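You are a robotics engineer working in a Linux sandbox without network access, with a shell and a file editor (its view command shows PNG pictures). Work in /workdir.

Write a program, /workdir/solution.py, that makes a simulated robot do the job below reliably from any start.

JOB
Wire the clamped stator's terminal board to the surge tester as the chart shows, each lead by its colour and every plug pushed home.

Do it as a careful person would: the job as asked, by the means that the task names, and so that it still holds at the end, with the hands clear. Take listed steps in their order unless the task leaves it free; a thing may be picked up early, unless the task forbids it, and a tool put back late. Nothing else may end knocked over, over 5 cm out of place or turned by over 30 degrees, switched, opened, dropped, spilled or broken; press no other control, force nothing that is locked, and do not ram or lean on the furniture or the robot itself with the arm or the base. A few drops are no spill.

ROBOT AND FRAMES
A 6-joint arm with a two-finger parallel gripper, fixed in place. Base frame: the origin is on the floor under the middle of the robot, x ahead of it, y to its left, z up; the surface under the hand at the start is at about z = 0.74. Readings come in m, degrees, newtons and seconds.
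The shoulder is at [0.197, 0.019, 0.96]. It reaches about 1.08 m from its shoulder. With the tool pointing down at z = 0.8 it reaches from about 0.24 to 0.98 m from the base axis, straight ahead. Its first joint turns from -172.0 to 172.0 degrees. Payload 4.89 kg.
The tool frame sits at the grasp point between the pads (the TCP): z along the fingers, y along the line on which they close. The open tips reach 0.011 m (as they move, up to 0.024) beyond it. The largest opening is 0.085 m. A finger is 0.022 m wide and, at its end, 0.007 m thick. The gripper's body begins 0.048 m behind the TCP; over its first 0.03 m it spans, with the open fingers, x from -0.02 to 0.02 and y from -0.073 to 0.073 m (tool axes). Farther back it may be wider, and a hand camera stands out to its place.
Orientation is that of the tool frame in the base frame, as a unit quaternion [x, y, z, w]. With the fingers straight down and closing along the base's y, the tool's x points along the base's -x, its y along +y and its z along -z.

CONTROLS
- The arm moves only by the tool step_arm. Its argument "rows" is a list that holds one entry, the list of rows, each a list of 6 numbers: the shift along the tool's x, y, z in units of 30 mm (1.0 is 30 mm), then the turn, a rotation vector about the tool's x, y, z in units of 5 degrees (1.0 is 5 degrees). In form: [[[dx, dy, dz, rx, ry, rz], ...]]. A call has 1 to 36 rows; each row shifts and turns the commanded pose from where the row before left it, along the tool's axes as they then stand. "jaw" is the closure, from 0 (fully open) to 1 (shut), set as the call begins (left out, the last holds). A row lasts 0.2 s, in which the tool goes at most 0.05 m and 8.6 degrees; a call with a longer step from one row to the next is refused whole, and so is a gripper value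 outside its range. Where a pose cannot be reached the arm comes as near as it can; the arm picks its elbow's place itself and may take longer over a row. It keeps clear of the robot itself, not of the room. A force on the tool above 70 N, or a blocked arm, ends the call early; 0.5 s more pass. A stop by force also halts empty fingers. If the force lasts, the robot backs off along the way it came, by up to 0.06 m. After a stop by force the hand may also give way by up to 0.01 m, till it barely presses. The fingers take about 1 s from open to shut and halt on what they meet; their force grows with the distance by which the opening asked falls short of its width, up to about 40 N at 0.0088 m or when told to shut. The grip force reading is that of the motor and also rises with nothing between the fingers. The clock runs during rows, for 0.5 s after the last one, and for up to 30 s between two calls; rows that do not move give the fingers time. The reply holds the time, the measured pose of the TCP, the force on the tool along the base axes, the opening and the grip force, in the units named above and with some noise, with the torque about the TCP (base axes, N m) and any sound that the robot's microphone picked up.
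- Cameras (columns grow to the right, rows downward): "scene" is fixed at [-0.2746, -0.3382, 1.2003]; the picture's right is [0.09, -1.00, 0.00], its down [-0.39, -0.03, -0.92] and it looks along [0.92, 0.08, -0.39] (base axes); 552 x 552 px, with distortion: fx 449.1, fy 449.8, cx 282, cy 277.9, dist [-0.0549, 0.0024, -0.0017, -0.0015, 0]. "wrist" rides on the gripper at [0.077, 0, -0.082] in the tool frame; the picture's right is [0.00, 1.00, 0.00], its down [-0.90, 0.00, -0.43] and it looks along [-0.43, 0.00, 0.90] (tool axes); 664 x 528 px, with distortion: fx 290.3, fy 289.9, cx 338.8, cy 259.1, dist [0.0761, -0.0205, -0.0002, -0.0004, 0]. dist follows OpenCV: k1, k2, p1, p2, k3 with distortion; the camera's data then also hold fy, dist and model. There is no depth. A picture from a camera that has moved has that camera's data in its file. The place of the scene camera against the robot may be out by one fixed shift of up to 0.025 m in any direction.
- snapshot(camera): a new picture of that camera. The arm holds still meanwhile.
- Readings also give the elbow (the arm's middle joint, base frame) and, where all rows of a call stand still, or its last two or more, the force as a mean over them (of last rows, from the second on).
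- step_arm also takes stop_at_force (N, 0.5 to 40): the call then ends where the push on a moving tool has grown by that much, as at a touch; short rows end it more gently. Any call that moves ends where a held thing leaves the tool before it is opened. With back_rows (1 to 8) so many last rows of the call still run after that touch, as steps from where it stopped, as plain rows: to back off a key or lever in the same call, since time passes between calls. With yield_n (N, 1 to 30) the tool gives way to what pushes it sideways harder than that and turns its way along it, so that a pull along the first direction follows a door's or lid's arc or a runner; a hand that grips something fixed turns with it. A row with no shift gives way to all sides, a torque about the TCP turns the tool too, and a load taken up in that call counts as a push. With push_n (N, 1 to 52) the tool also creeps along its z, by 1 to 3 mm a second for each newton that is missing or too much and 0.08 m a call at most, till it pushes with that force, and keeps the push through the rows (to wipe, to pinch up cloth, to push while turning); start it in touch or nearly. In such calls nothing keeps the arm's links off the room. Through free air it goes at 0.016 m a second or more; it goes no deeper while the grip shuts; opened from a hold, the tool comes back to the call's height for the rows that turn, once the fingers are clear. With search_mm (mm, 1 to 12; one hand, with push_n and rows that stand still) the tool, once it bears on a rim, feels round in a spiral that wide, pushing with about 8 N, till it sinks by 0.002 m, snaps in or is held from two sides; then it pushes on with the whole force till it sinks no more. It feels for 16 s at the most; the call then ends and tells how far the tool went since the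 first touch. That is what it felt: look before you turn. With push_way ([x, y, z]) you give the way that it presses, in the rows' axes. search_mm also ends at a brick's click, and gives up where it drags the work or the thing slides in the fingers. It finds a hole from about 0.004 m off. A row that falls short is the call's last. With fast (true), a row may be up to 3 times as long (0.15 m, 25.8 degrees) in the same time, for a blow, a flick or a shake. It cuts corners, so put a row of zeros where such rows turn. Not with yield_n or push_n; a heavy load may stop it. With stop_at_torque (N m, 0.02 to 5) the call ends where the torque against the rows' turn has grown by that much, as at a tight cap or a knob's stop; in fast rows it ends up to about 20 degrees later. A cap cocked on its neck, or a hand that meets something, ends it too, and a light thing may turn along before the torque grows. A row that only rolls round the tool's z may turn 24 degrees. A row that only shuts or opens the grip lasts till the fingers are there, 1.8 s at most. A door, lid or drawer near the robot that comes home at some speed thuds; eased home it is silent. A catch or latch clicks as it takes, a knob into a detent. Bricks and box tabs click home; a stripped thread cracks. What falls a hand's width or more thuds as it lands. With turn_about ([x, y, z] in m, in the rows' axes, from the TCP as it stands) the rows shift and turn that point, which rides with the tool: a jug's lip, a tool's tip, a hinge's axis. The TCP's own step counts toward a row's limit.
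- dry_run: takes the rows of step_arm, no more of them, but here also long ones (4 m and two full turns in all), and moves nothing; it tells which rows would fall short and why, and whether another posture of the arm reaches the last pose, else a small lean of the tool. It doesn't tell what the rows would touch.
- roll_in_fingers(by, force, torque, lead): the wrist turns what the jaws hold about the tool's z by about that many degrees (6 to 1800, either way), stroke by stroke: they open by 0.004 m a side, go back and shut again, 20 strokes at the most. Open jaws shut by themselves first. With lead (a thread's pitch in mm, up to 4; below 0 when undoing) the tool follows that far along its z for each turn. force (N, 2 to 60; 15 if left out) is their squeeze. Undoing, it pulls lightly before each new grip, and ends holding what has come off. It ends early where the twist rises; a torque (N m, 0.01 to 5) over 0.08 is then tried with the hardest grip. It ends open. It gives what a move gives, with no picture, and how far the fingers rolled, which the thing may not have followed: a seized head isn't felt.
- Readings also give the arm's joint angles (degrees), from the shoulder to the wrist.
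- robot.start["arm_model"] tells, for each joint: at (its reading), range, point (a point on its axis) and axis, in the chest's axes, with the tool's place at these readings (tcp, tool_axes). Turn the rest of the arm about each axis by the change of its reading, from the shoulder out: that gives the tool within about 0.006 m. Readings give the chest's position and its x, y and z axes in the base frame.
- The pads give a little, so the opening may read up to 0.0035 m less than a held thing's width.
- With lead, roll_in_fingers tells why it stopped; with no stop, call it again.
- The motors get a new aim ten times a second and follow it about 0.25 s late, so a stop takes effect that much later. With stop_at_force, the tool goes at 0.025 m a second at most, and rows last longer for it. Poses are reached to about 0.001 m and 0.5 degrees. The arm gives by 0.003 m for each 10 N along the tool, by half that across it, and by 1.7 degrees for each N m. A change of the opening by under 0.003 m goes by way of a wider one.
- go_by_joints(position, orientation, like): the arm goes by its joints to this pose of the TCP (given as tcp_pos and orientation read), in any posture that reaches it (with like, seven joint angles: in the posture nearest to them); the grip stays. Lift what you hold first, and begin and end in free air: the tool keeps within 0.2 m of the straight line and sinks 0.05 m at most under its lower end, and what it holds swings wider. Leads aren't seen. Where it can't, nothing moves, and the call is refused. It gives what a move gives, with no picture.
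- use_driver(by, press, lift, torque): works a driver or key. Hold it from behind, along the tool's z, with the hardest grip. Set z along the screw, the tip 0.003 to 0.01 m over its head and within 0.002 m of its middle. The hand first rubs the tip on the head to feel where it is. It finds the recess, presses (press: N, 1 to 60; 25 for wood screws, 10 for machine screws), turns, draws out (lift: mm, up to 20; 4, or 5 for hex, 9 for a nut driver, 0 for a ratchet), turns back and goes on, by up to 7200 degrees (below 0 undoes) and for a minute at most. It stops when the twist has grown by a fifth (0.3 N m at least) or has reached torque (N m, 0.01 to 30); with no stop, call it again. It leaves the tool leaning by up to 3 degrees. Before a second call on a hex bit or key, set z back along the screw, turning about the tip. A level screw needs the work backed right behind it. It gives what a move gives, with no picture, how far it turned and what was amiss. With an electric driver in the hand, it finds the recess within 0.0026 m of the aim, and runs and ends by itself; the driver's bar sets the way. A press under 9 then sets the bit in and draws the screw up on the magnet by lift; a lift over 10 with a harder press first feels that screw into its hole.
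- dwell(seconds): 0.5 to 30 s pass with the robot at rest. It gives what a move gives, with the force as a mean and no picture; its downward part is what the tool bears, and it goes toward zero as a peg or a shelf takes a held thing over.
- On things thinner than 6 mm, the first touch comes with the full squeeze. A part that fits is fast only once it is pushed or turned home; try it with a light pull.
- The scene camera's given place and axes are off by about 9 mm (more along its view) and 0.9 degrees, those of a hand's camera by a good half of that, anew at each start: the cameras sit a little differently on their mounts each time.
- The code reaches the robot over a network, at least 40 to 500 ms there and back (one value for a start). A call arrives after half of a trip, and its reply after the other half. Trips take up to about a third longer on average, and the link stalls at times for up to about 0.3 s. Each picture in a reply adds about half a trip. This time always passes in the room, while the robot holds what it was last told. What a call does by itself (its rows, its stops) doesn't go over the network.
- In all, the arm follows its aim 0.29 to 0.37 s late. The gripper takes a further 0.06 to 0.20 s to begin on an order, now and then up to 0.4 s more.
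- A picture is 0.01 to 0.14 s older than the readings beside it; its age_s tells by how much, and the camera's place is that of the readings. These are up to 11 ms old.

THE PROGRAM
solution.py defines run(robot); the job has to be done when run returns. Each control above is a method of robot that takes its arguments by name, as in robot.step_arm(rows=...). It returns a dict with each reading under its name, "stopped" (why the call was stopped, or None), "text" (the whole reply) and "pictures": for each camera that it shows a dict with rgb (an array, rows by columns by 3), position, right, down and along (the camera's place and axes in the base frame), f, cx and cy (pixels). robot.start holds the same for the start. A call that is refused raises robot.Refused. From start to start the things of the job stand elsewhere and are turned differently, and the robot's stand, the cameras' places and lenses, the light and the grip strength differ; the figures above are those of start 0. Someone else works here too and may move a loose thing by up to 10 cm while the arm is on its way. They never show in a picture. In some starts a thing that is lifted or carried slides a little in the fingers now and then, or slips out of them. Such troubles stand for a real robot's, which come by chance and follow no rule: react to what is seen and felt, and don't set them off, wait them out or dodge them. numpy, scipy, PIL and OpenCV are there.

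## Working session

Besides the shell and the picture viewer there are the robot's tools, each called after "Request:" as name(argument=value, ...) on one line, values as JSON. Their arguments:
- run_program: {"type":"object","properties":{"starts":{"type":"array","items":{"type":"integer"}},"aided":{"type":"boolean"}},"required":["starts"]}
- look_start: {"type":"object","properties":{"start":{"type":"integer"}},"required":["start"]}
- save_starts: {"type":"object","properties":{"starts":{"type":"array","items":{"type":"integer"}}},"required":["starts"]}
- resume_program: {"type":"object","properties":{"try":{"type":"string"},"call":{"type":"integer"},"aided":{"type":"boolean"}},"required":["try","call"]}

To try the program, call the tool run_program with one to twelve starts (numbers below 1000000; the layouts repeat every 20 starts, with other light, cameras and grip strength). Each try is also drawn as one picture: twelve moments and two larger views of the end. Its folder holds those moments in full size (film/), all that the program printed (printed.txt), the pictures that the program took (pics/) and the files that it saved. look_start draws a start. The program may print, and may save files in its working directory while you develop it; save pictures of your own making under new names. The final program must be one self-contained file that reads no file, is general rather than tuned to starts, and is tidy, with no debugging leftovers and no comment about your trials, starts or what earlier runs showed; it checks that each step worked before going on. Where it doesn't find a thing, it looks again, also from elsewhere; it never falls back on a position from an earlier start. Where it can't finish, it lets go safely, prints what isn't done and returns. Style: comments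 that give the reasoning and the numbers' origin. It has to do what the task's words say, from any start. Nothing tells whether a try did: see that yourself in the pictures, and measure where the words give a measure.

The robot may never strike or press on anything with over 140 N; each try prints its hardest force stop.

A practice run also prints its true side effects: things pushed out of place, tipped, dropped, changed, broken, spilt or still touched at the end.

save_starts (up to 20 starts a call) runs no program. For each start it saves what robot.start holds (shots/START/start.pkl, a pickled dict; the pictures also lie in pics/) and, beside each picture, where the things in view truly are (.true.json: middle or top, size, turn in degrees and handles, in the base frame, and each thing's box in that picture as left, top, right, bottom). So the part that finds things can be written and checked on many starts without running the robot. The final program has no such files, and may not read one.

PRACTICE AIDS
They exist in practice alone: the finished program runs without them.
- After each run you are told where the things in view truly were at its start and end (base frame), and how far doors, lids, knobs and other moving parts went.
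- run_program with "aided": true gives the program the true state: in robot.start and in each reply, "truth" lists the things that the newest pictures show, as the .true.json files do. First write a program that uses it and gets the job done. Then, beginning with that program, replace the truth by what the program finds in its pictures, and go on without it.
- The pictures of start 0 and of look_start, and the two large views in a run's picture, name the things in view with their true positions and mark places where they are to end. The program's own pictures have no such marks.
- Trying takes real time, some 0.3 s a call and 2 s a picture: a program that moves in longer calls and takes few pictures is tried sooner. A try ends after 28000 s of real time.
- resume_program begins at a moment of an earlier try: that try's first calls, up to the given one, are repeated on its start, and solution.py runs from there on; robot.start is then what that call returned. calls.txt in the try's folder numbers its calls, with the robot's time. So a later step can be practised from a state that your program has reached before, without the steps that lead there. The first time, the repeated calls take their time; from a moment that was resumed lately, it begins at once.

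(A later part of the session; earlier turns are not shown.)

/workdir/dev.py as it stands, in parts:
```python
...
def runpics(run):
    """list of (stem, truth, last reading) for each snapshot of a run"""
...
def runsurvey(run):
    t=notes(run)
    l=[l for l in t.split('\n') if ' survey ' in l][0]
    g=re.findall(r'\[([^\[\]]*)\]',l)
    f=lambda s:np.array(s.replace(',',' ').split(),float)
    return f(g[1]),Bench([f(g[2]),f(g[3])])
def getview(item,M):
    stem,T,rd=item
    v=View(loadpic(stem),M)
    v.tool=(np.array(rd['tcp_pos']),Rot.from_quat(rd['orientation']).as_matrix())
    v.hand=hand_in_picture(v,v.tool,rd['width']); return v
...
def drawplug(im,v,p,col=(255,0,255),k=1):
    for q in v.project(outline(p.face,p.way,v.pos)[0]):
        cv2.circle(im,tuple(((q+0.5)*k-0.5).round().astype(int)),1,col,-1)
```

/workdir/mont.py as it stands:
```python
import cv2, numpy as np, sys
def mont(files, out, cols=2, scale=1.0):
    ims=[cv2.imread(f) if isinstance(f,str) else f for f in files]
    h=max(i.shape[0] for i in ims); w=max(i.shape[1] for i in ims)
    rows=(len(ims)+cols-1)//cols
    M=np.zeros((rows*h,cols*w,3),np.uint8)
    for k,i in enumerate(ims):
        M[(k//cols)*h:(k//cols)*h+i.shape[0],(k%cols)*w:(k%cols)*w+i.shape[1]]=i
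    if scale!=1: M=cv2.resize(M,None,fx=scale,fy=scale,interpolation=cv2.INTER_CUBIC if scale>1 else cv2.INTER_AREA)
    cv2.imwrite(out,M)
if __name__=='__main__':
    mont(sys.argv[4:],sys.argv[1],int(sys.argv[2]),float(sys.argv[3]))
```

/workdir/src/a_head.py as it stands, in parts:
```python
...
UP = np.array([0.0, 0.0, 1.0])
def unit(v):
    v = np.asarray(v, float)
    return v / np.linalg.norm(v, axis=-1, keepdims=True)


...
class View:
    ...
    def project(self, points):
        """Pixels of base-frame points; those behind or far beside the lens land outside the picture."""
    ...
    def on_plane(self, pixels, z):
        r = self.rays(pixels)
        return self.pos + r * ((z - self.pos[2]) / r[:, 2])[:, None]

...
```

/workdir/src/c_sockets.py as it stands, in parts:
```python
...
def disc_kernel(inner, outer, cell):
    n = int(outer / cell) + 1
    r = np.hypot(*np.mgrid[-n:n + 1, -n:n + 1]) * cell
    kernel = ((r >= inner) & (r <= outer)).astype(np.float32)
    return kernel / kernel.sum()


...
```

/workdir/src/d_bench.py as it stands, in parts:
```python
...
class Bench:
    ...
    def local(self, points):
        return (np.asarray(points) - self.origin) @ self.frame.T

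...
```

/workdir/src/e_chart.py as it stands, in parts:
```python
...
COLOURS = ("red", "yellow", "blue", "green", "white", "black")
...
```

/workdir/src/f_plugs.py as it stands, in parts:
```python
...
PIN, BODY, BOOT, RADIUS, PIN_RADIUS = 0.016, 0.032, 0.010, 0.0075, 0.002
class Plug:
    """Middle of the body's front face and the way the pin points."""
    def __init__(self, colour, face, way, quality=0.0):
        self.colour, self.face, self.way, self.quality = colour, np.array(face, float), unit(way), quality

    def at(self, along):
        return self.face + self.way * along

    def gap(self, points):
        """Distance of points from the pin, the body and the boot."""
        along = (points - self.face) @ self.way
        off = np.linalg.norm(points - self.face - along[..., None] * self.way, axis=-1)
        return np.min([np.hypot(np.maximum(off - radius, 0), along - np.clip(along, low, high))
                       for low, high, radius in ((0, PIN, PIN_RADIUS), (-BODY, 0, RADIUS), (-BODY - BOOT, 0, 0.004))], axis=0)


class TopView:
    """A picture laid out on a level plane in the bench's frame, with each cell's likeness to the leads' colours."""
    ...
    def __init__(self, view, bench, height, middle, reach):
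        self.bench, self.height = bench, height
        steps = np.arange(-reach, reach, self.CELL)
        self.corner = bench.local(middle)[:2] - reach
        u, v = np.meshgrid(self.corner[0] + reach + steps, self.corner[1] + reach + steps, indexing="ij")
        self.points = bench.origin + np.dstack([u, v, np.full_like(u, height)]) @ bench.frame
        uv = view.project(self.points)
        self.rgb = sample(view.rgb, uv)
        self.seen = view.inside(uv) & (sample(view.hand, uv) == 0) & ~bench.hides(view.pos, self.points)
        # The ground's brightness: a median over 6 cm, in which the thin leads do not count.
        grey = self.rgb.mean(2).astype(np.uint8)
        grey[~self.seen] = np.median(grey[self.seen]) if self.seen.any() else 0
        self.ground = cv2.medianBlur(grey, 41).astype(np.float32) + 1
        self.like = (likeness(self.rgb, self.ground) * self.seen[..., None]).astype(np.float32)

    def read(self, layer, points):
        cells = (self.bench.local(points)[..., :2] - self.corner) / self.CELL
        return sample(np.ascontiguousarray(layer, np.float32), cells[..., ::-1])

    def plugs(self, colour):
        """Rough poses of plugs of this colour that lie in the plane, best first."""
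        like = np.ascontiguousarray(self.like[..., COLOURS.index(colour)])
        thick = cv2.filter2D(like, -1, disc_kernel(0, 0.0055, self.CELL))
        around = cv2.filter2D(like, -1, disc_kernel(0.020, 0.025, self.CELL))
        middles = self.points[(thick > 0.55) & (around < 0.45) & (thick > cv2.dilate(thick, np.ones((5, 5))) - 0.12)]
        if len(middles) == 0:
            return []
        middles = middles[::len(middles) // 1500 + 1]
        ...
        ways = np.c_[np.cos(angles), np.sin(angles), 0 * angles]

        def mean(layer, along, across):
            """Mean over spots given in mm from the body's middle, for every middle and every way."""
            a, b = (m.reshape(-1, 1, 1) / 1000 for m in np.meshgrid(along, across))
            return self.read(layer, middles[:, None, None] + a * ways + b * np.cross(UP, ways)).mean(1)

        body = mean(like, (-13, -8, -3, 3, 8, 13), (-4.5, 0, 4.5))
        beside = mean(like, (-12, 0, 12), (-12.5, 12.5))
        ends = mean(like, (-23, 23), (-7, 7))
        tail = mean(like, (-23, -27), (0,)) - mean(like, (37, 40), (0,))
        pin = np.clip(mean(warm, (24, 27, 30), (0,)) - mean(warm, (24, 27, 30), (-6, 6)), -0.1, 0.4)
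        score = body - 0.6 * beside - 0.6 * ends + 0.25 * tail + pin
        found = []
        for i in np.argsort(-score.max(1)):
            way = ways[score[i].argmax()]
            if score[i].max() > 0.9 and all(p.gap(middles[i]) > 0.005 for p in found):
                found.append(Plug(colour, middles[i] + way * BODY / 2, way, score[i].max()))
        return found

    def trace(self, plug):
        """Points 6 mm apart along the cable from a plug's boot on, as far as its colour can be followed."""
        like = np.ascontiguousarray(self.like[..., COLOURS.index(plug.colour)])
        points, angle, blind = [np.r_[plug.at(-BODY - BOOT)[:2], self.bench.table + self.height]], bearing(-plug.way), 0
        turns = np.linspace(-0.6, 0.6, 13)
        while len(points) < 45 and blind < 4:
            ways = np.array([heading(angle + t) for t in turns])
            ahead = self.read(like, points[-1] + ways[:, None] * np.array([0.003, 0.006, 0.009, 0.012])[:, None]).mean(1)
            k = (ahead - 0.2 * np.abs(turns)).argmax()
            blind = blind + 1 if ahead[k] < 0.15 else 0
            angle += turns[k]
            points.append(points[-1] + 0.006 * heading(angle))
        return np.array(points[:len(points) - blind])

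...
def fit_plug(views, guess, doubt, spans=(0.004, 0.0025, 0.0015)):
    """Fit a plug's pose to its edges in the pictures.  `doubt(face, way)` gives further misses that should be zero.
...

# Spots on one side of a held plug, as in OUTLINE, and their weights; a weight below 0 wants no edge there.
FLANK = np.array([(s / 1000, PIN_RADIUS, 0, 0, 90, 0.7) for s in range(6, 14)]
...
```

View /workdir/v/a.png

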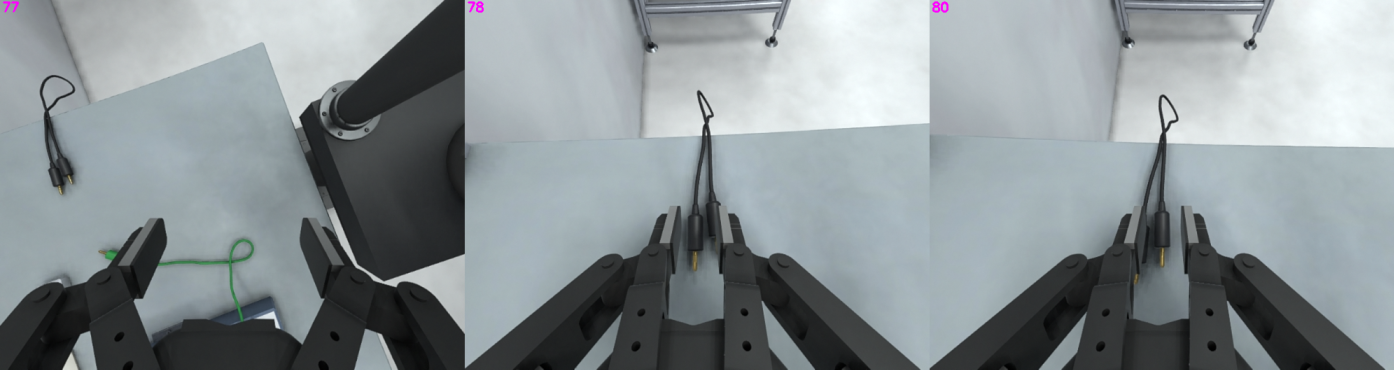

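```bash
cd /workdir && cp -r src src_old2 && python3 - <<'E'
s=open('/workdir/src/f_plugs.py').read()
old=s[s.index("        beside = mean(like, (-12, 0, 12)"):s.index("        tail = mean(like")]
new='''        # The twin may lie right beside it, so one free side is enough.
        sides = [0.6 * mean(like, (-12, 0, 12), (12.5 * s,)) + 0.6 * mean(like, (-23, 23), (7 * s,)) for s in (-1, 1)]
        beside = 0.8 * np.minimum(*sides) + 0.2 * np.maximum(*sides)
'''
s=s.replace(old,new).replace("score = body - 0.6 * beside - 0.6 * ends + 0.25 * tail + pin","score = body - beside + 0.25 * tail + pin")
open('/workdir/src/f_plugs.py','w').write(s)
E
cat > t19.py <<'E'
from dev import *
import pickle,sys
ims=[]
for run,k,col in (('012_start17',77,'black'),('012_start17',79,'black'),('012_start1',63,'black'),('012_start1',57,'black'),('012_start4',63,'red'),('012_start4',65,'red'),('012_start4',67,'red'),('012_start4',69,'red'),('012_start4',71,'red'),('012_start4',61,'red'),('012_start4',6,'red'),('012_start0',50,'black')):
    M,b=runsurvey('runs/'+run); it=runpics('runs/'+run)[k-1]; v=getview(it,M)
    mid=v.on_plane([[332,200]],b.table)[0]; top=TopView(v,b,RADIUS,mid,0.42); out=[]; im=cv2.resize(v.rgb,None,fx=4,fy=4,interpolation=cv2.INTER_CUBIC); c=None
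    for r in top.plugs(col)[:4]:
        rest=r.at(-BODY/2)[2]; p=fit_plug([v],r,lambda face,way:[((face-way*BODY/2)[2]-rest)/0.0004,(way[2]-r.way[2])/0.02])
        out.append((round(r.quality,2),round(p.quality,2))); drawplug(im,v,p,k=4); c=v.project(p.face)*4 if c is None else c
    print(run,k,out)
    if c is not None: ims.append(cv2.getRectSubPix(im,(320,320),tuple(map(float,c)))[:,:,::-1])
mont(ims,'v/a.png',6,0.8)
E
python3 t19.py
```

```text
012_start17 77 [(np.float32(1.24), np.float64(0.94)), (np.float32(1.15), np.float64(0.45)), (np.float32(1.13), np.float64(0.48)), (np.float32(1.01), np.float64(0.52))]
012_start17 79 [(np.float32(1.32), np.float64(0.76)), (np.float32(1.23), np.float64(0.79)), (np.float32(1.22), np.float64(0.45)), (np.float32(1.19), np.float64(0.21))]
012_start1 63 [(np.float32(1.49), np.float64(0.94)), (np.float32(1.22), np.float64(0.82)), (np.float32(1.22), np.float64(0.45)), (np.float32(1.19), np.float64(0.33))]
012_start1 57 [(np.float32(1.25), np.float64(0.94)), (np.float32(1.19), np.float64(0.58)), (np.float32(1.18), np.float64(0.45)), (np.float32(1.17), np.float64(0.33))]
012_start4 63 [(np.float32(1.57), np.float64(1.0)), (np.float32(1.55), np.float64(1.0)), (np.float32(1.08), np.float64(0.42))]
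012_start4 65 [(np.float32(1.55), np.float64(1.0)), (np.float32(1.53), np.float64(0.97)), (np.float32(1.07), np.float64(0.52))]
012_start4 67 [(np.float32(1.53), np.float64(1.0)), (np.float32(1.51), np.float64(0.76)), (np.float32(1.15), np.float64(0.39)), (np.float32(0.98), np.float64(0.42))]
012_start4 69 [(np.float32(1.43), np.float64(0.67)), (np.float32(1.43), np.float64(0.64)), (np.float32(1.09), np.float64(0.36)), (np.float32(1.08), np.float64(0.55))]
012_start4 71 [(np.float32(1.51), np.float64(0.79)), (np.float32(1.48), np.float64(0.64)), (np.float32(1.11), np.float64(0.45))]
012_start4 61 [(np.float32(1.65), np.float64(0.94))]
012_start4 6 [(np.float32(1.63), np.float64(0.97)), (np.float32(1.48), np.float64(0.79))]
012_start0 50 [(np.float32(1.54), np.float64(1.0)), (np.float32(1.28), np.float64(0.61)), (np.float32(1.2), np.float64(0.55)), (np.float32(1.18), np.float64(0.45))]
```

View /workdir/v/a.png

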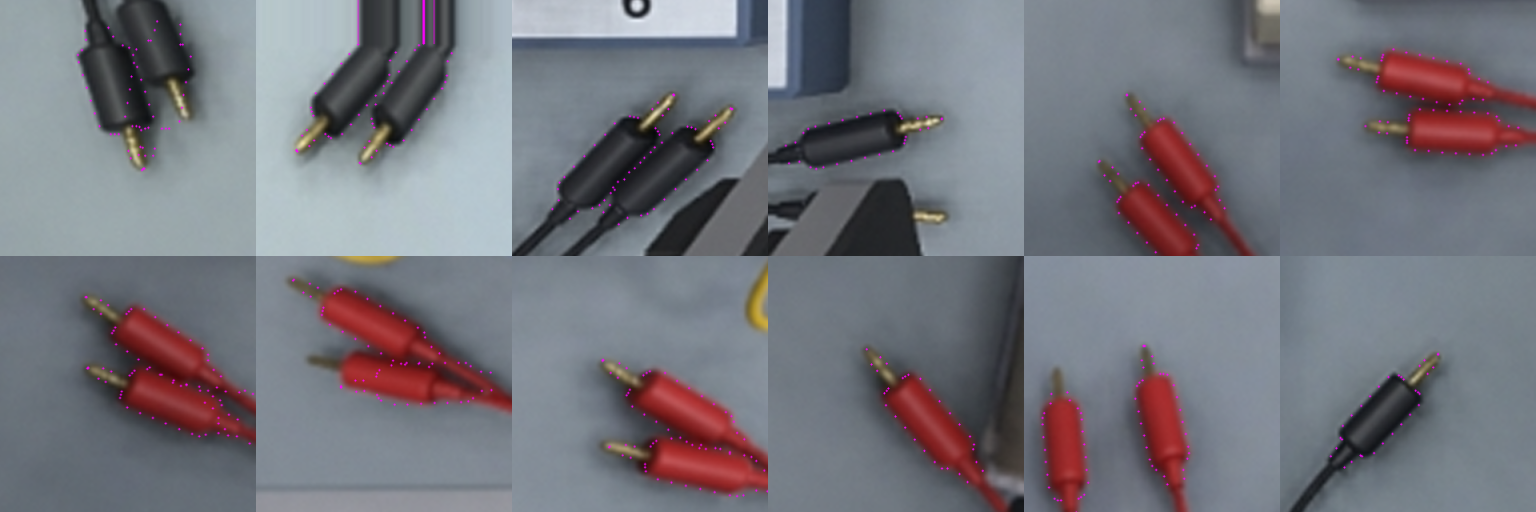

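```bash
cd /workdir && python3 - <<'E'
s=open('/workdir/src/f_plugs.py').read()
a=s.index("    def plugs(self, colour):"); b=s.index("    def trace(self, plug):")
s=s[:a]+'''    def rough_plugs(self, colour):
        """Poses in which a plug of this colour may lie in the plane, best first."""
        like = np.ascontiguousarray(self.like[..., COLOURS.index(colour)])
        thick = cv2.filter2D(like, -1, disc_kernel(0, 0.0055, self.CELL))
        around = cv2.filter2D(like, -1, disc_kernel(0.020, 0.025, self.CELL))
        middles = self.points[(thick > 0.55) & (around < 0.5) & (thick > cv2.dilate(thick, np.ones((5, 5))) - 0.12)]
        if len(middles) == 0:
            return []
        middles = middles[::len(middles) // 1500 + 1]
        tint = np.log(self.rgb.astype(np.float32) + 10)
        brass = tint[..., :2].min(2) - tint[..., 2]
        angles = np.radians(np.arange(0, 360, 10))
        ways = np.c_[np.cos(angles), np.sin(angles), 0 * angles]

        def mean(layer, along, across):
            """Mean over spots given in mm from the body's middle, for every middle and every way."""
            a, b = (m.reshape(-1, 1, 1) / 1000 for m in np.meshgrid(along, across))
            return self.read(layer, middles[:, None, None] + a * ways + b * np.cross(UP, ways)).mean(1)

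        body = mean(like, (-13, -8, -3, 3, 8, 13), (-4.5, 0, 4.5))
        # The twin may lie right beside it, so one free side is nearly enough.
        sides = [0.6 * mean(like, (-12, 0, 12), (12.5 * s,)) + 0.6 * mean(like, (-23, 23), (7 * s,)) for s in (-1, 1)]
        beside = 0.7 * np.minimum(*sides) + 0.3 * np.maximum(*sides)
        tail = mean(like, (-23, -27), (0,)) - mean(like, (37, 40), (0,))
        pin = np.clip(mean(brass, (24, 27, 30), (0,)) - mean(brass, (24, 27, 30), (-6, 6)), -0.1, 0.4)
        score = body - beside + 0.25 * tail + pin
        best = [(i, score[i].argmax()) for i in np.argsort(-score.max(1)) if score[i].max() > 0.9]
        return [Plug(colour, middles[i] + ways[k] * BODY / 2, ways[k], score[i, k]) for i, k in best]

    def plugs(self, colour):
        """The plugs of this colour that lie in the plane, and things that may be plugs but did not fit well."""
        tried, fits = [], []
        for rough in self.rough_plugs(colour):
            if len(tried) < 10 and not (any(p.quality > 0.9 and p.gap(rough.middle) < 0.005 for _, p in fits) or any(
                    np.linalg.norm(t.middle - rough.middle) < 0.005 and t.way @ rough.way > 0.99 for t in tried)):
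                tried.append(rough)
                fits.append((rough, fit_lying(self.view, rough)))
        sure, doubtful = [], []
        for rough, plug in sorted(fits, key=lambda f: -f[1].quality - 0.3 * f[0].quality):
            if any(p.gap(plug.middle) < 0.005 for p in sure + doubtful):
                continue
            if plug.quality > 0.75 and plug.quality + rough.quality > 1.85:
                sure.append(plug)
            elif rough.quality > 1.1 and plug.quality + rough.quality > 1.7:
                doubtful.append(rough)
        return sure, doubtful

'''+s[b:]
s=s.replace('''        self.bench, self.height = bench, height
''','''        self.view, self.bench, self.height = view, bench, height
''')
s=s.replace('''unit(way), quality

''','''unit(way), quality
        self.middle = self.at(-BODY / 2)

''')
s=s.replace('''# Spots on one side of a held plug''','''def fit_lying(view, rough):
    """A lying plug's pose from one picture.  Its height is taken as known, since shadows spoil a guess from its size."""
    return fit_plug([view], rough, lambda face, way: [(face - way * BODY / 2 - rough.middle)[2] / 0.0004, (way - rough.way)[2] / 0.02])


# Spots on one side of a held plug''')
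open('/workdir/src/f_plugs.py','w').write(s)
E
cat > t19.py <<'E'
from dev import *
import pickle,sys,time
ims=[]
for run,k,col in (('012_start17',77,'black'),('012_start17',79,'black'),('012_start1',63,'black'),('012_start1',57,'black'),('012_start4',63,'red'),('012_start4',65,'red'),('012_start4',67,'red'),('012_start4',69,'red'),('012_start4',71,'red'),('012_start4',61,'red'),('012_start4',6,'red'),('012_start0',50,'black')):
    M,b=runsurvey('runs/'+run); it=runpics('runs/'+run)[k-1]; v=getview(it,M)
    mid=v.on_plane([[332,200]],b.table)[0]; top=TopView(v,b,RADIUS,mid,0.42); im=cv2.resize(v.rgb,None,fx=4,fy=4,interpolation=cv2.INTER_CUBIC); t=time.time()
    s,d=top.plugs(col)
    for p in s: drawplug(im,v,p,k=4)
    for p in d: drawplug(im,v,p,(0,255,255),k=4)
    print(run,k,[float(round(p.quality,2)) for p in s],[(round(float(p.quality),2),b.local(p.face).round(2).tolist()) for p in d],round(time.time()-t,2))
    if s+d: ims.append(cv2.getRectSubPix(im,(320,320),tuple(map(float,v.project((s+d)[0].middle)*4)))[:,:,::-1])
mont(ims,'v/a.png',6,0.8)
E
python3 t19.py
```

```text
012_start17 77 [0.94] [] 1.99
012_start17 79 [0.79, 0.76, 0.76] [] 2.46
012_start1 63 [0.94, 0.82] [] 3.04
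012_start1 57 [0.94] [(1.12, [0.26, -0.28, 0.01])] 2.38
012_start4 63 [1.0, 1.0] [] 0.52
012_start4 65 [1.0, 0.97] [] 0.44
012_start4 67 [1.0, 0.79] [] 1.84
012_start4 69 [0.94, 0.82] [] 2.05
012_start4 71 [1.0, 0.82] [] 2.62
012_start4 61 [0.94] [] 0.3
012_start4 6 [0.97, 1.0] [] 0.46
012_start0 50 [1.0] [(1.27, [-0.13, -0.12, 0.01]), (1.18, [0.25, -0.29, 0.01])] 2.25
```

View /workdir/v/a.png

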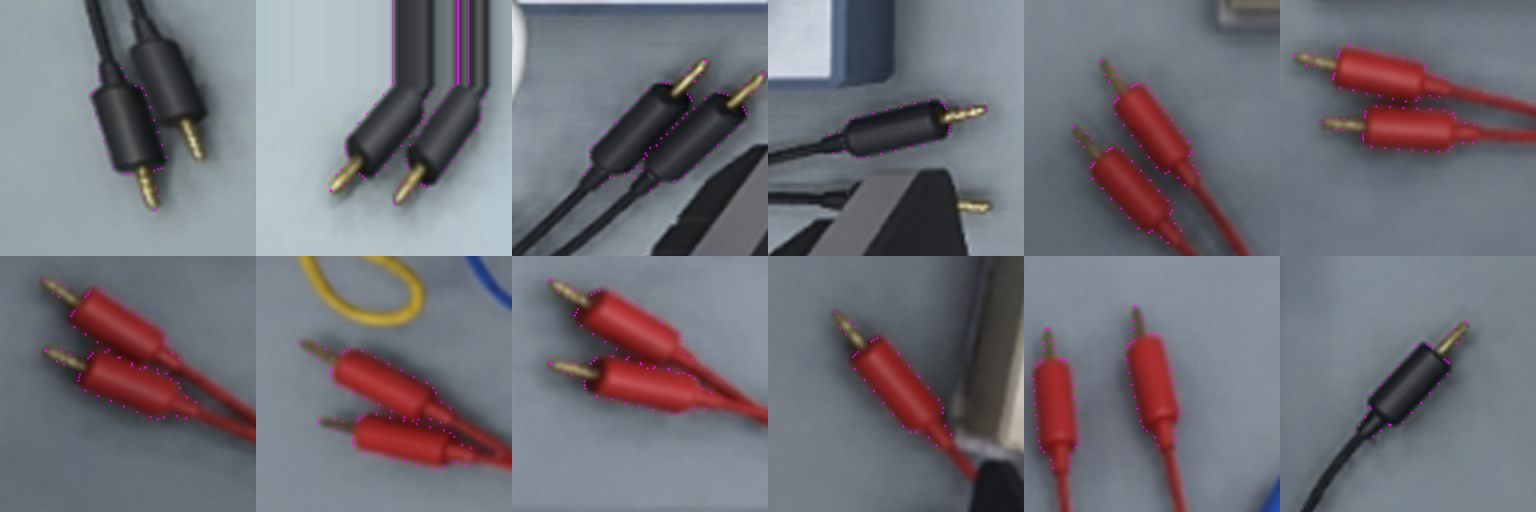

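```bash
cd /workdir && cat t13.py | head -50; cat t12.py | head -40
```

```text
from dev import *
import pickle,sys
D=pickle.load(open('held.pkl','rb')); ims=[]
for a in sys.argv[1:]:
    r,k=a.split(':')
    for d in D:
        if d['run'].endswith('start'+r) and d['k'] in (int(k),int(k)+1):
            v=getview(d['item'],d['M']); place,axes=v.tool; nom=Plug('',place+axes@d['held'][0],axes@d['held'][1])
            im=cv2.resize(v.rgb,None,fx=3,fy=3,interpolation=cv2.INTER_CUBIC); drawplug(im,v,nom,k=3)
            x,y=(v.project(nom.at(-0.013))*3).astype(int); ims.append(im[y-250:y+270,x-80:x+80,::-1])
mont(ims,'v/a.png',10)
from dev import *
import dev,pickle,itertools,sys,time
D=pickle.load(open('held.pkl','rb')); rng=np.random.default_rng(0)
G=[list(g) for _,g in itertools.groupby(D,key=lambda d:(d['run'],d['grp']))]
def test(sel,verbose):
  E=[]
  for g in G:
    S=[(lambda v:(v,v.tool))(getview(g[i]['item'],g[i]['M'])) for i in sel]; held=g[0]['held']; tr=g[1]['true'] or (0,0,0,0)
    th=np.arctan2(held[1][0],held[1][2]); dt=rng.uniform(-.4,.4); da=rng.uniform(-.005,.005)
    w=np.array([np.sin(th+dt),0,np.cos(th+dt)]); h=(held[0]-held[1]*BODY/2+held[1]*da+w*BODY/2,w)
    x,sc=plug_between_fingers(S,h)
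    w2=np.array([np.sin(th+dt+x[0]),0,np.cos(th+dt+x[0])]); f=h[0]-w*BODY/2+w2*(BODY/2+x[1])+np.cross([0,1,0],w2)*x[2]
    ab=np.cross([0,1,0],held[1]); tip=f+w2*PIN-(held[0]+held[1]*PIN)
    e=(np.degrees(dt+x[0]),(tip@held[1]-tr[0])*1000,(tip@ab-tr[1])*1000,sc); E.append(e) if (g[0]['run'][-2:],g[0]['k']) not in (('t0',14),('t6',35)) else print('   slip',np.round(e,1)) if verbose else 0
    if verbose and (abs(e[0])>3 or abs(e[2])>2): print(g[0]['run'][-7:],g[0]['k'],g[0]['col'],np.round(e,1),tr[2])
  E=np.array(E); print(sel,'med',np.median(E,0).round(1),'mad',np.median(np.abs(E-np.median(E,0)),0).round(1),'bad',(np.abs(E[:,0])>4).sum(),'min',E[:,3].min().round(1))

for cap,pw,sp in ((0.08,0.6,0.0004),(0.15,0.5,0.0004),(0.05,1,0.0003)):
    dev.CAP,dev.PW,dev.SP=cap,pw,sp; print(cap,pw,sp); test([0,1],cap==0.08); test([1],0)
```

```bash
cd /workdir && ls && wc -l src/* && cat build.sh && cat src/a_head.py src/b_arm.py
```

```text
__pycache__
build.sh
dev.py
devwrap.py
exp0.py
exp1.py
exp2.py
exp3.py
exp4.py
exp5.py
exp6.py
exp7.py
held.pkl
layouts.pkl
lib.py
mkres.py
mont.py
nt.sh
pics
pm.py
runs
shots
solution.py
src
src_old1
src_old2
start0
t1.py
t10.py
t11.py
t12.py
t13.py
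t14.py
t15.py
t16.py
t17.py
t18.py
t19.py
t2.py
t3.py
t4.py
t5.py
t6.py
t7.py
t8.py
t9.py
tl.py
v
   78 src/a_head.py
  188 src/b_arm.py
  113 src/c_sockets.py
   51 src/d_bench.py
   70 src/e_chart.py
  243 src/f_plugs.py
  201 src/w_job.py
  290 src/x_hands.py
  181 src/y_shift.py
   51 src/z_run.py
 1466 total
#!/bin/bash
# build.sh [experiment]: development build of solution.py
cd /workdir
if [ -n "$1" ]; then cat src/[a-y]_*.py $1 devwrap.py > solution.py; else cat src/[a-z]_*.py devwrap.py > solution.py; fi
python3 -m py_compile solution.py
import numpy as np
import cv2
from scipy.optimize import least_squares, linear_sum_assignment
from scipy.spatial.transform import Rotation as Rot

UP = np.array([0.0, 0.0, 1.0])


def unit(v):
    v = np.asarray(v, float)
    return v / np.linalg.norm(v, axis=-1, keepdims=True)


def heading(angle):
    """Level unit vector at this angle (radians) from the base's x."""
    return np.array([np.cos(angle), np.sin(angle), 0.0])


def bearing(v):
    return np.arctan2(v[1], v[0])


def wrap(angle):
    return (angle + np.pi) % (2 * np.pi) - np.pi


class View:
    """One picture and its camera.  `mount` (shift, rotation vector; camera axes) corrects the given place."""

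    def __init__(self, pic, mount=np.zeros(6)):
        self.rgb = pic["rgb"]
        # For finding edges: colour counts three times, so that a shadow's rim is not taken for a thing's.
        self.tones = cv2.GaussianBlur(self.rgb.astype(np.float32), (0, 0), 0.7)
        self.tones += 2 * (self.tones - self.tones.mean(2, keepdims=True))
        self.K = np.array([[pic["f"], 0, pic["cx"]], [0, pic.get("fy", pic["f"]), pic["cy"]], [0, 0, 1.0]])
        self.dist = np.array(pic.get("dist", np.zeros(5)), float)
        self.given_pos = np.array(pic["position"], float)
        self.given_axes = Rot.from_matrix(np.array([pic["right"], pic["down"], pic["along"]], float).T).as_matrix()
        self.set_mount(mount)

    def set_mount(self, mount):
        self.pos = self.given_pos + self.given_axes @ mount[:3]
        self.axes = self.given_axes @ Rot.from_rotvec(mount[3:]).as_matrix()

    def project(self, points):
        """Pixels of base-frame points; those behind or far beside the lens land outside the picture."""
        q = (np.asarray(points, float) - self.pos) @ self.axes
        depth = np.maximum(q[..., 2], 1e-4)
        x, y = q[..., 0] / depth, q[..., 1] / depth
        k1, k2, p1, p2, k3 = self.dist
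        r2 = np.minimum(x * x + y * y, 2.5)
        gain = 1 + r2 * (k1 + r2 * (k2 + r2 * k3))
        xd = x * gain + 2 * p1 * x * y + p2 * (r2 + 2 * x * x)
        yd = y * gain + p1 * (r2 + 2 * y * y) + 2 * p2 * x * y
        uv = np.stack([self.K[0, 0] * xd + self.K[0, 2], self.K[1, 1] * yd + self.K[1, 2]], -1)
        return np.where((q[..., 2:] > 1e-3) & (x * x + y * y < 2.5)[..., None], uv, -1000.0)

    def rays(self, pixels):
        n = cv2.undistortPoints(np.array(pixels, float).reshape(-1, 1, 2), self.K, self.dist).reshape(-1, 2)
        return unit(np.c_[n, np.ones(len(n))] @ self.axes.T)

    def on_plane(self, pixels, z):
        r = self.rays(pixels)
        return self.pos + r * ((z - self.pos[2]) / r[:, 2])[:, None]

    def inside(self, uv, margin=2):
        h, w = self.rgb.shape[:2]
        return (uv[..., 0] > margin) & (uv[..., 0] < w - 1 - margin) & (uv[..., 1] > margin) & (uv[..., 1] < h - 1 - margin)


def sample(image, uv):
    """Bilinear values of an image at pixels of any array shape."""
    flat = np.asarray(uv, np.float32).reshape(-1, 2)
    n = len(flat)
    block = np.zeros((-(-n // 1024) * 1024, 2), np.float32)   # remap takes at most 32767 a side
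    block[:n] = flat
    out = cv2.remap(image, block.reshape(-1, 1024, 2), None, cv2.INTER_LINEAR, borderMode=cv2.BORDER_REPLICATE)
    return out.reshape((-1,) + image.shape[2:])[:n].reshape(np.shape(uv)[:-1] + image.shape[2:])

# ---------------------------------------------------------------- the arm

class Trouble(Exception):
    """A step did not work; the text says what was seen or felt."""


def tool_axes(yaw, tilt, roll):
    """Tool axes (columns) with the fingers leaning out along `yaw` by `tilt` from straight down (radians).

    With roll 0 the hand camera hangs below the leaning hand, with roll pi it rides on top."""
    return (Rot.from_euler("ZY", [yaw, np.pi - tilt]) * Rot.from_euler("z", roll)).as_matrix()


class Kinematics:
    """The arm's joints in closed form, with link sizes from robot.start["arm_model"].

    The elbow is always up; the wrist has two postures.  Turned over (`sense` -1), its housings stand above a hand
    that leans outward, well clear of the bench.  The plain posture (`sense` 1) reaches up to 0.2 m farther."""

    def __init__(self, start, sense):
        self.sense = sense
        model = start["arm_model"]
        point, axis = np.array(model["point"]), np.array(model["axis"])
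        side = axis[1]
        self.base = point[0] + np.array(start["chest position"])
        self.upper, self.fore = (np.linalg.norm(np.cross(v, side)) for v in (point[3] - point[1], point[4] - point[3]))
        self.offset = (point[5] - point[0]) @ side
        self.wrist = (point[5] - point[6]) @ axis[5]
        self.tool = (np.array(model["tcp"]) - point[5]) @ axis[6]
        # 3 degrees off every end stop; the elbow stays bent, but not so far that the hand meets the upper arm,
        # and the wrist stays off its singular pose.
        self.limits = np.radians(np.array(model["range"])[[0, 1, 3, 4, 5, 6]] + [3, -3])
        self.limits[0, 1] = np.radians(90)
        self.limits[2] = np.radians([12, 137])
        self.limits[4] = np.sort(np.radians([20, 160]) * sense)

    def joints(self, pos, R):
        """Joint angles for many poses at once; nan where a pose is out of reach."""
        pos, R = np.atleast_2d(pos), np.reshape(R, (-1, 3, 3))
        z = R[:, :, 2]
        d = pos - self.tool * z - self.base
        with np.errstate(invalid="ignore"):
            q1 = np.arctan2(d[:, 1], d[:, 0]) - np.arcsin(self.offset / np.hypot(d[:, 0], d[:, 1]))
            out = np.c_[np.cos(q1), np.sin(q1), 0 * q1]
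            side = np.cross(UP, out)
            link = unit(np.cross(z, side))
            pitch = np.arctan2(-link[:, 2], (link * out).sum(1)) + np.pi * (self.sense < 0)
            link *= self.sense
            q5 = wrap(np.arctan2(-(z * side).sum(1), (z * np.cross(side, link)).sum(1)) + np.pi / 2)
            q6 = np.arctan2((R[:, :, 1] * link).sum(1), -(R[:, :, 0] * link).sum(1))
            d = d - self.wrist * link
            a, b = (d * out).sum(1), d[:, 2]
            q3 = np.arccos((a * a + b * b - self.upper ** 2 - self.fore ** 2) / (2 * self.upper * self.fore))
            q2 = np.arctan2(a, b) - np.arctan2(self.fore * np.sin(q3), self.upper + self.fore * np.cos(q3))
        return np.c_[q1, q2, q3, q2 + q3 - pitch, q5, q6]

    def within(self, q):
        """Whether the joints are in range and the upper arm stays off the mast behind the robot's right shoulder."""
        mast = np.interp(q[:, 1], np.radians([30, 40, 50, 60]), np.radians([-107, -113, -126, -145]))
        return ((q > self.limits[:, 0]) & (q < self.limits[:, 1])).all(-1) & (q[:, 0] > mast)

    def forward(self, q):
        """Tool places, tool axes and points along the forearm and wrist for rows of joint angles."""
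        q1, q2, q3, q4, q5, q6 = np.atleast_2d(q).T[:, :, None]
        out = np.c_[np.cos(q1), np.sin(q1), 0 * q1]
        side = np.cross(UP, out)
        elbow = self.base + self.upper * (out * np.sin(q2) + UP * np.cos(q2))
        first = elbow + self.fore * (out * np.sin(q2 + q3) + UP * np.cos(q2 + q3))
        link = out * np.cos(q2 + q3 - q4) - UP * np.sin(q2 + q3 - q4)
        second = first + self.offset * side + self.wrist * link
        z = np.cross(side, link) * np.sin(q5) + side * np.cos(q5)
        x = -link * np.cos(q6) - np.cross(z, link) * np.sin(q6)
        links = np.stack([(elbow + first) / 2, first, first + self.offset * side, second], 1)
        return second + self.tool * z, np.stack([x, np.cross(z, x), z], 2), links


def hand_balls(opening):
    """The hand as balls (x, y, z, radius) in the tool frame, from the gripper's data and its outline in the scene picture."""
    half = opening / 2
    balls = [(0, 0, z, 0.039) for z in (-0.125, -0.16, -0.2)] + [(0.083, 0, -0.096, 0.021), (0, 0, -0.068, 0.02)]
    for s in (-1, 1):
        balls += [(x, s * (half + 0.0035), z, 0.0035) for x in (-0.0075, 0.0075) for z in (0.0205, 0.005)]
        balls += [(x, s * (half + 0.014), -0.018, 0.009) for x in (-0.006, 0.006)]
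        balls += [(0, s * (half * 0.6 + 0.032), -0.042, 0.016), (0, s * 0.052, -0.075, 0.018), (0, s * 0.025, -0.075, 0.02)]
        balls += [(-0.045, s * 0.008, z, 0.013) for z in (-0.095, -0.115)]
    return np.array(balls)


def hand_in_picture(view, pose, opening):
    """Mask of the pixels that the fingers and the palm cover."""
    mask = np.zeros(view.rgb.shape[:2], np.uint8)
    half = opening / 2
    tip = 0.0245 - 0.0135 * (opening / 0.085) ** 2
    # Boxes (x, y from, y to, z from, z to) round the pad, the finger's links and the palm.
    for x, y0, y1, z0, z1 in ((0.012, half - 0.0005, half + 0.009, tip - 0.04, tip + 0.001),
                              (0.010, half + 0.005, half + 0.020, tip - 0.045, tip - 0.014),
                              (0.019, half + 0.001, half + 0.028, -0.07, tip - 0.040),
                              (0.019, 0.5 * half - 0.003, 0.075, -0.07, tip - 0.056),
                              (0.015, -0.001, 0.075, -0.07, -0.052)):
        for s in (-1, 1):
            corners = np.array([(a, s * b, c) for a in (-x, x) for b in np.linspace(y0, y1, 5) for c in np.linspace(z0, z1, 5)])
            uv = view.project(pose[0] + corners @ pose[1].T)
            cv2.fillConvexPoly(mask, cv2.convexHull(uv[uv[:, 0] > -999].astype(np.int32)), 255)
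    return mask


def between(a, b):
    """Poses at most 1 cm and 3 degrees apart on the straight way from pose a to pose b."""
    turn = Rot.from_matrix(a[1].T @ b[1]).as_rotvec()
    n = int(max(np.linalg.norm(b[0] - a[0]) / 0.01, np.linalg.norm(turn) / np.radians(3))) + 1
    return [(a[0] + (b[0] - a[0]) * f, a[1] @ Rot.from_rotvec(turn * f).as_matrix()) for f in np.arange(1, n + 1) / n]


class Arm:
    """Moves the tool along paths of poses (place, axes) and keeps the newest reading."""

    def __init__(self, robot):
        self.robot = robot
        self.postures = [Kinematics(robot.start, sense) for sense in (-1, 1)]
        self.kin = self.postures[int(robot.start["joint angles"][5] > 0)]
        self.mount = np.zeros(6)
        self.heard = ""
        self.take(robot.start)
        self.aim = self.pose

    def take(self, reading):
        self.reading = reading
        self.pose = (np.array(reading["tcp_pos"], float), Rot.from_quat(reading["orientation"]).as_matrix())
        self.width = reading["width"]
        self.force = np.array(reading.get("mean force", reading["wrist_force"]), float)
        self.text = reading["text"]
        self.heard += str(reading.get("heard", ""))

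    def look(self):
        view = View(self.robot.snapshot(camera="wrist")["pictures"]["wrist"], self.mount)
        view.hand = hand_in_picture(view, self.pose, self.width)
        return view

    def send(self, rows, **options):
        self.take(self.robot.step_arm(rows=[[[float(v) for v in row] for row in rows]], **options))
        return bool(self.reading["stopped"]) or "out of reach" in self.text

    def follow(self, path, step=0.042, settle=1, opening=None, **options):
        """Run through the poses, `step` metres a row.  Returns whether the arm got to the end."""
        path = [self.aim] + list(path)
        places = np.array([p for p, _ in path])
        turns = Rot.from_matrix(np.array([R for _, R in path]))
        effort = np.maximum(np.linalg.norm(np.diff(places, axis=0), axis=1) / step,
                            (turns[:-1].inv() * turns[1:]).magnitude() / np.radians(8))
        marks = np.r_[0, np.cumsum(effort + 1e-9)]
        # A short last row lets the lagging arm catch up.
        stops = np.linspace(0, marks[-1], int(np.ceil(marks[-1])) + 1)[1:]
        if len(stops) > 2:
            stops = np.r_[stops[:-1], marks[-1] - 0.3, marks[-1]]
        rows, (here, axes) = [], self.aim
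        for stop in stops:
            k = min(np.searchsorted(marks, stop), len(marks) - 1) - 1
            f = (stop - marks[k]) / (marks[k + 1] - marks[k])
            place = places[k] + (places[k + 1] - places[k]) * f
            new = (turns[k] * Rot.from_rotvec((turns[k].inv() * turns[k + 1]).as_rotvec() * f)).as_matrix()
            rows.append(np.r_[axes.T @ (place - here) / 0.03, np.degrees(Rot.from_matrix(axes.T @ new).as_rotvec()) / 5])
            here, axes = place, new
        rows += [np.zeros(6)] * settle
        if opening is not None:
            options["jaw"] = 1 - opening / 0.085
        for part in np.array_split(rows, -(-len(rows) // 36)):
            if self.send(part, **options):
                self.aim = self.pose
                return False
        self.aim = path[-1]
        return True

    def go(self, place, axes=None, **options):
        return self.follow(between(self.aim, (place, self.aim[1] if axes is None else axes)), **options)

    def trim(self):
        """At rest in free air, take the measured pose as the one that the next rows start from."""
        self.aim = self.pose

    def grip(self, opening):
        self.send([np.zeros(6)], jaw=1 - opening / 0.085)

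    def go_by_joints(self, place, axes, kin):
        like = np.insert(np.degrees(kin.joints(place, axes)[0]), 2, 0)
        self.take(self.robot.go_by_joints(position=place.tolist(), orientation=Rot.from_matrix(axes).as_quat().tolist(),
                                          like=like.tolist()))
        self.aim, self.kin = self.pose, self.postures[int(self.reading["joint angles"][5] > 0)]
```

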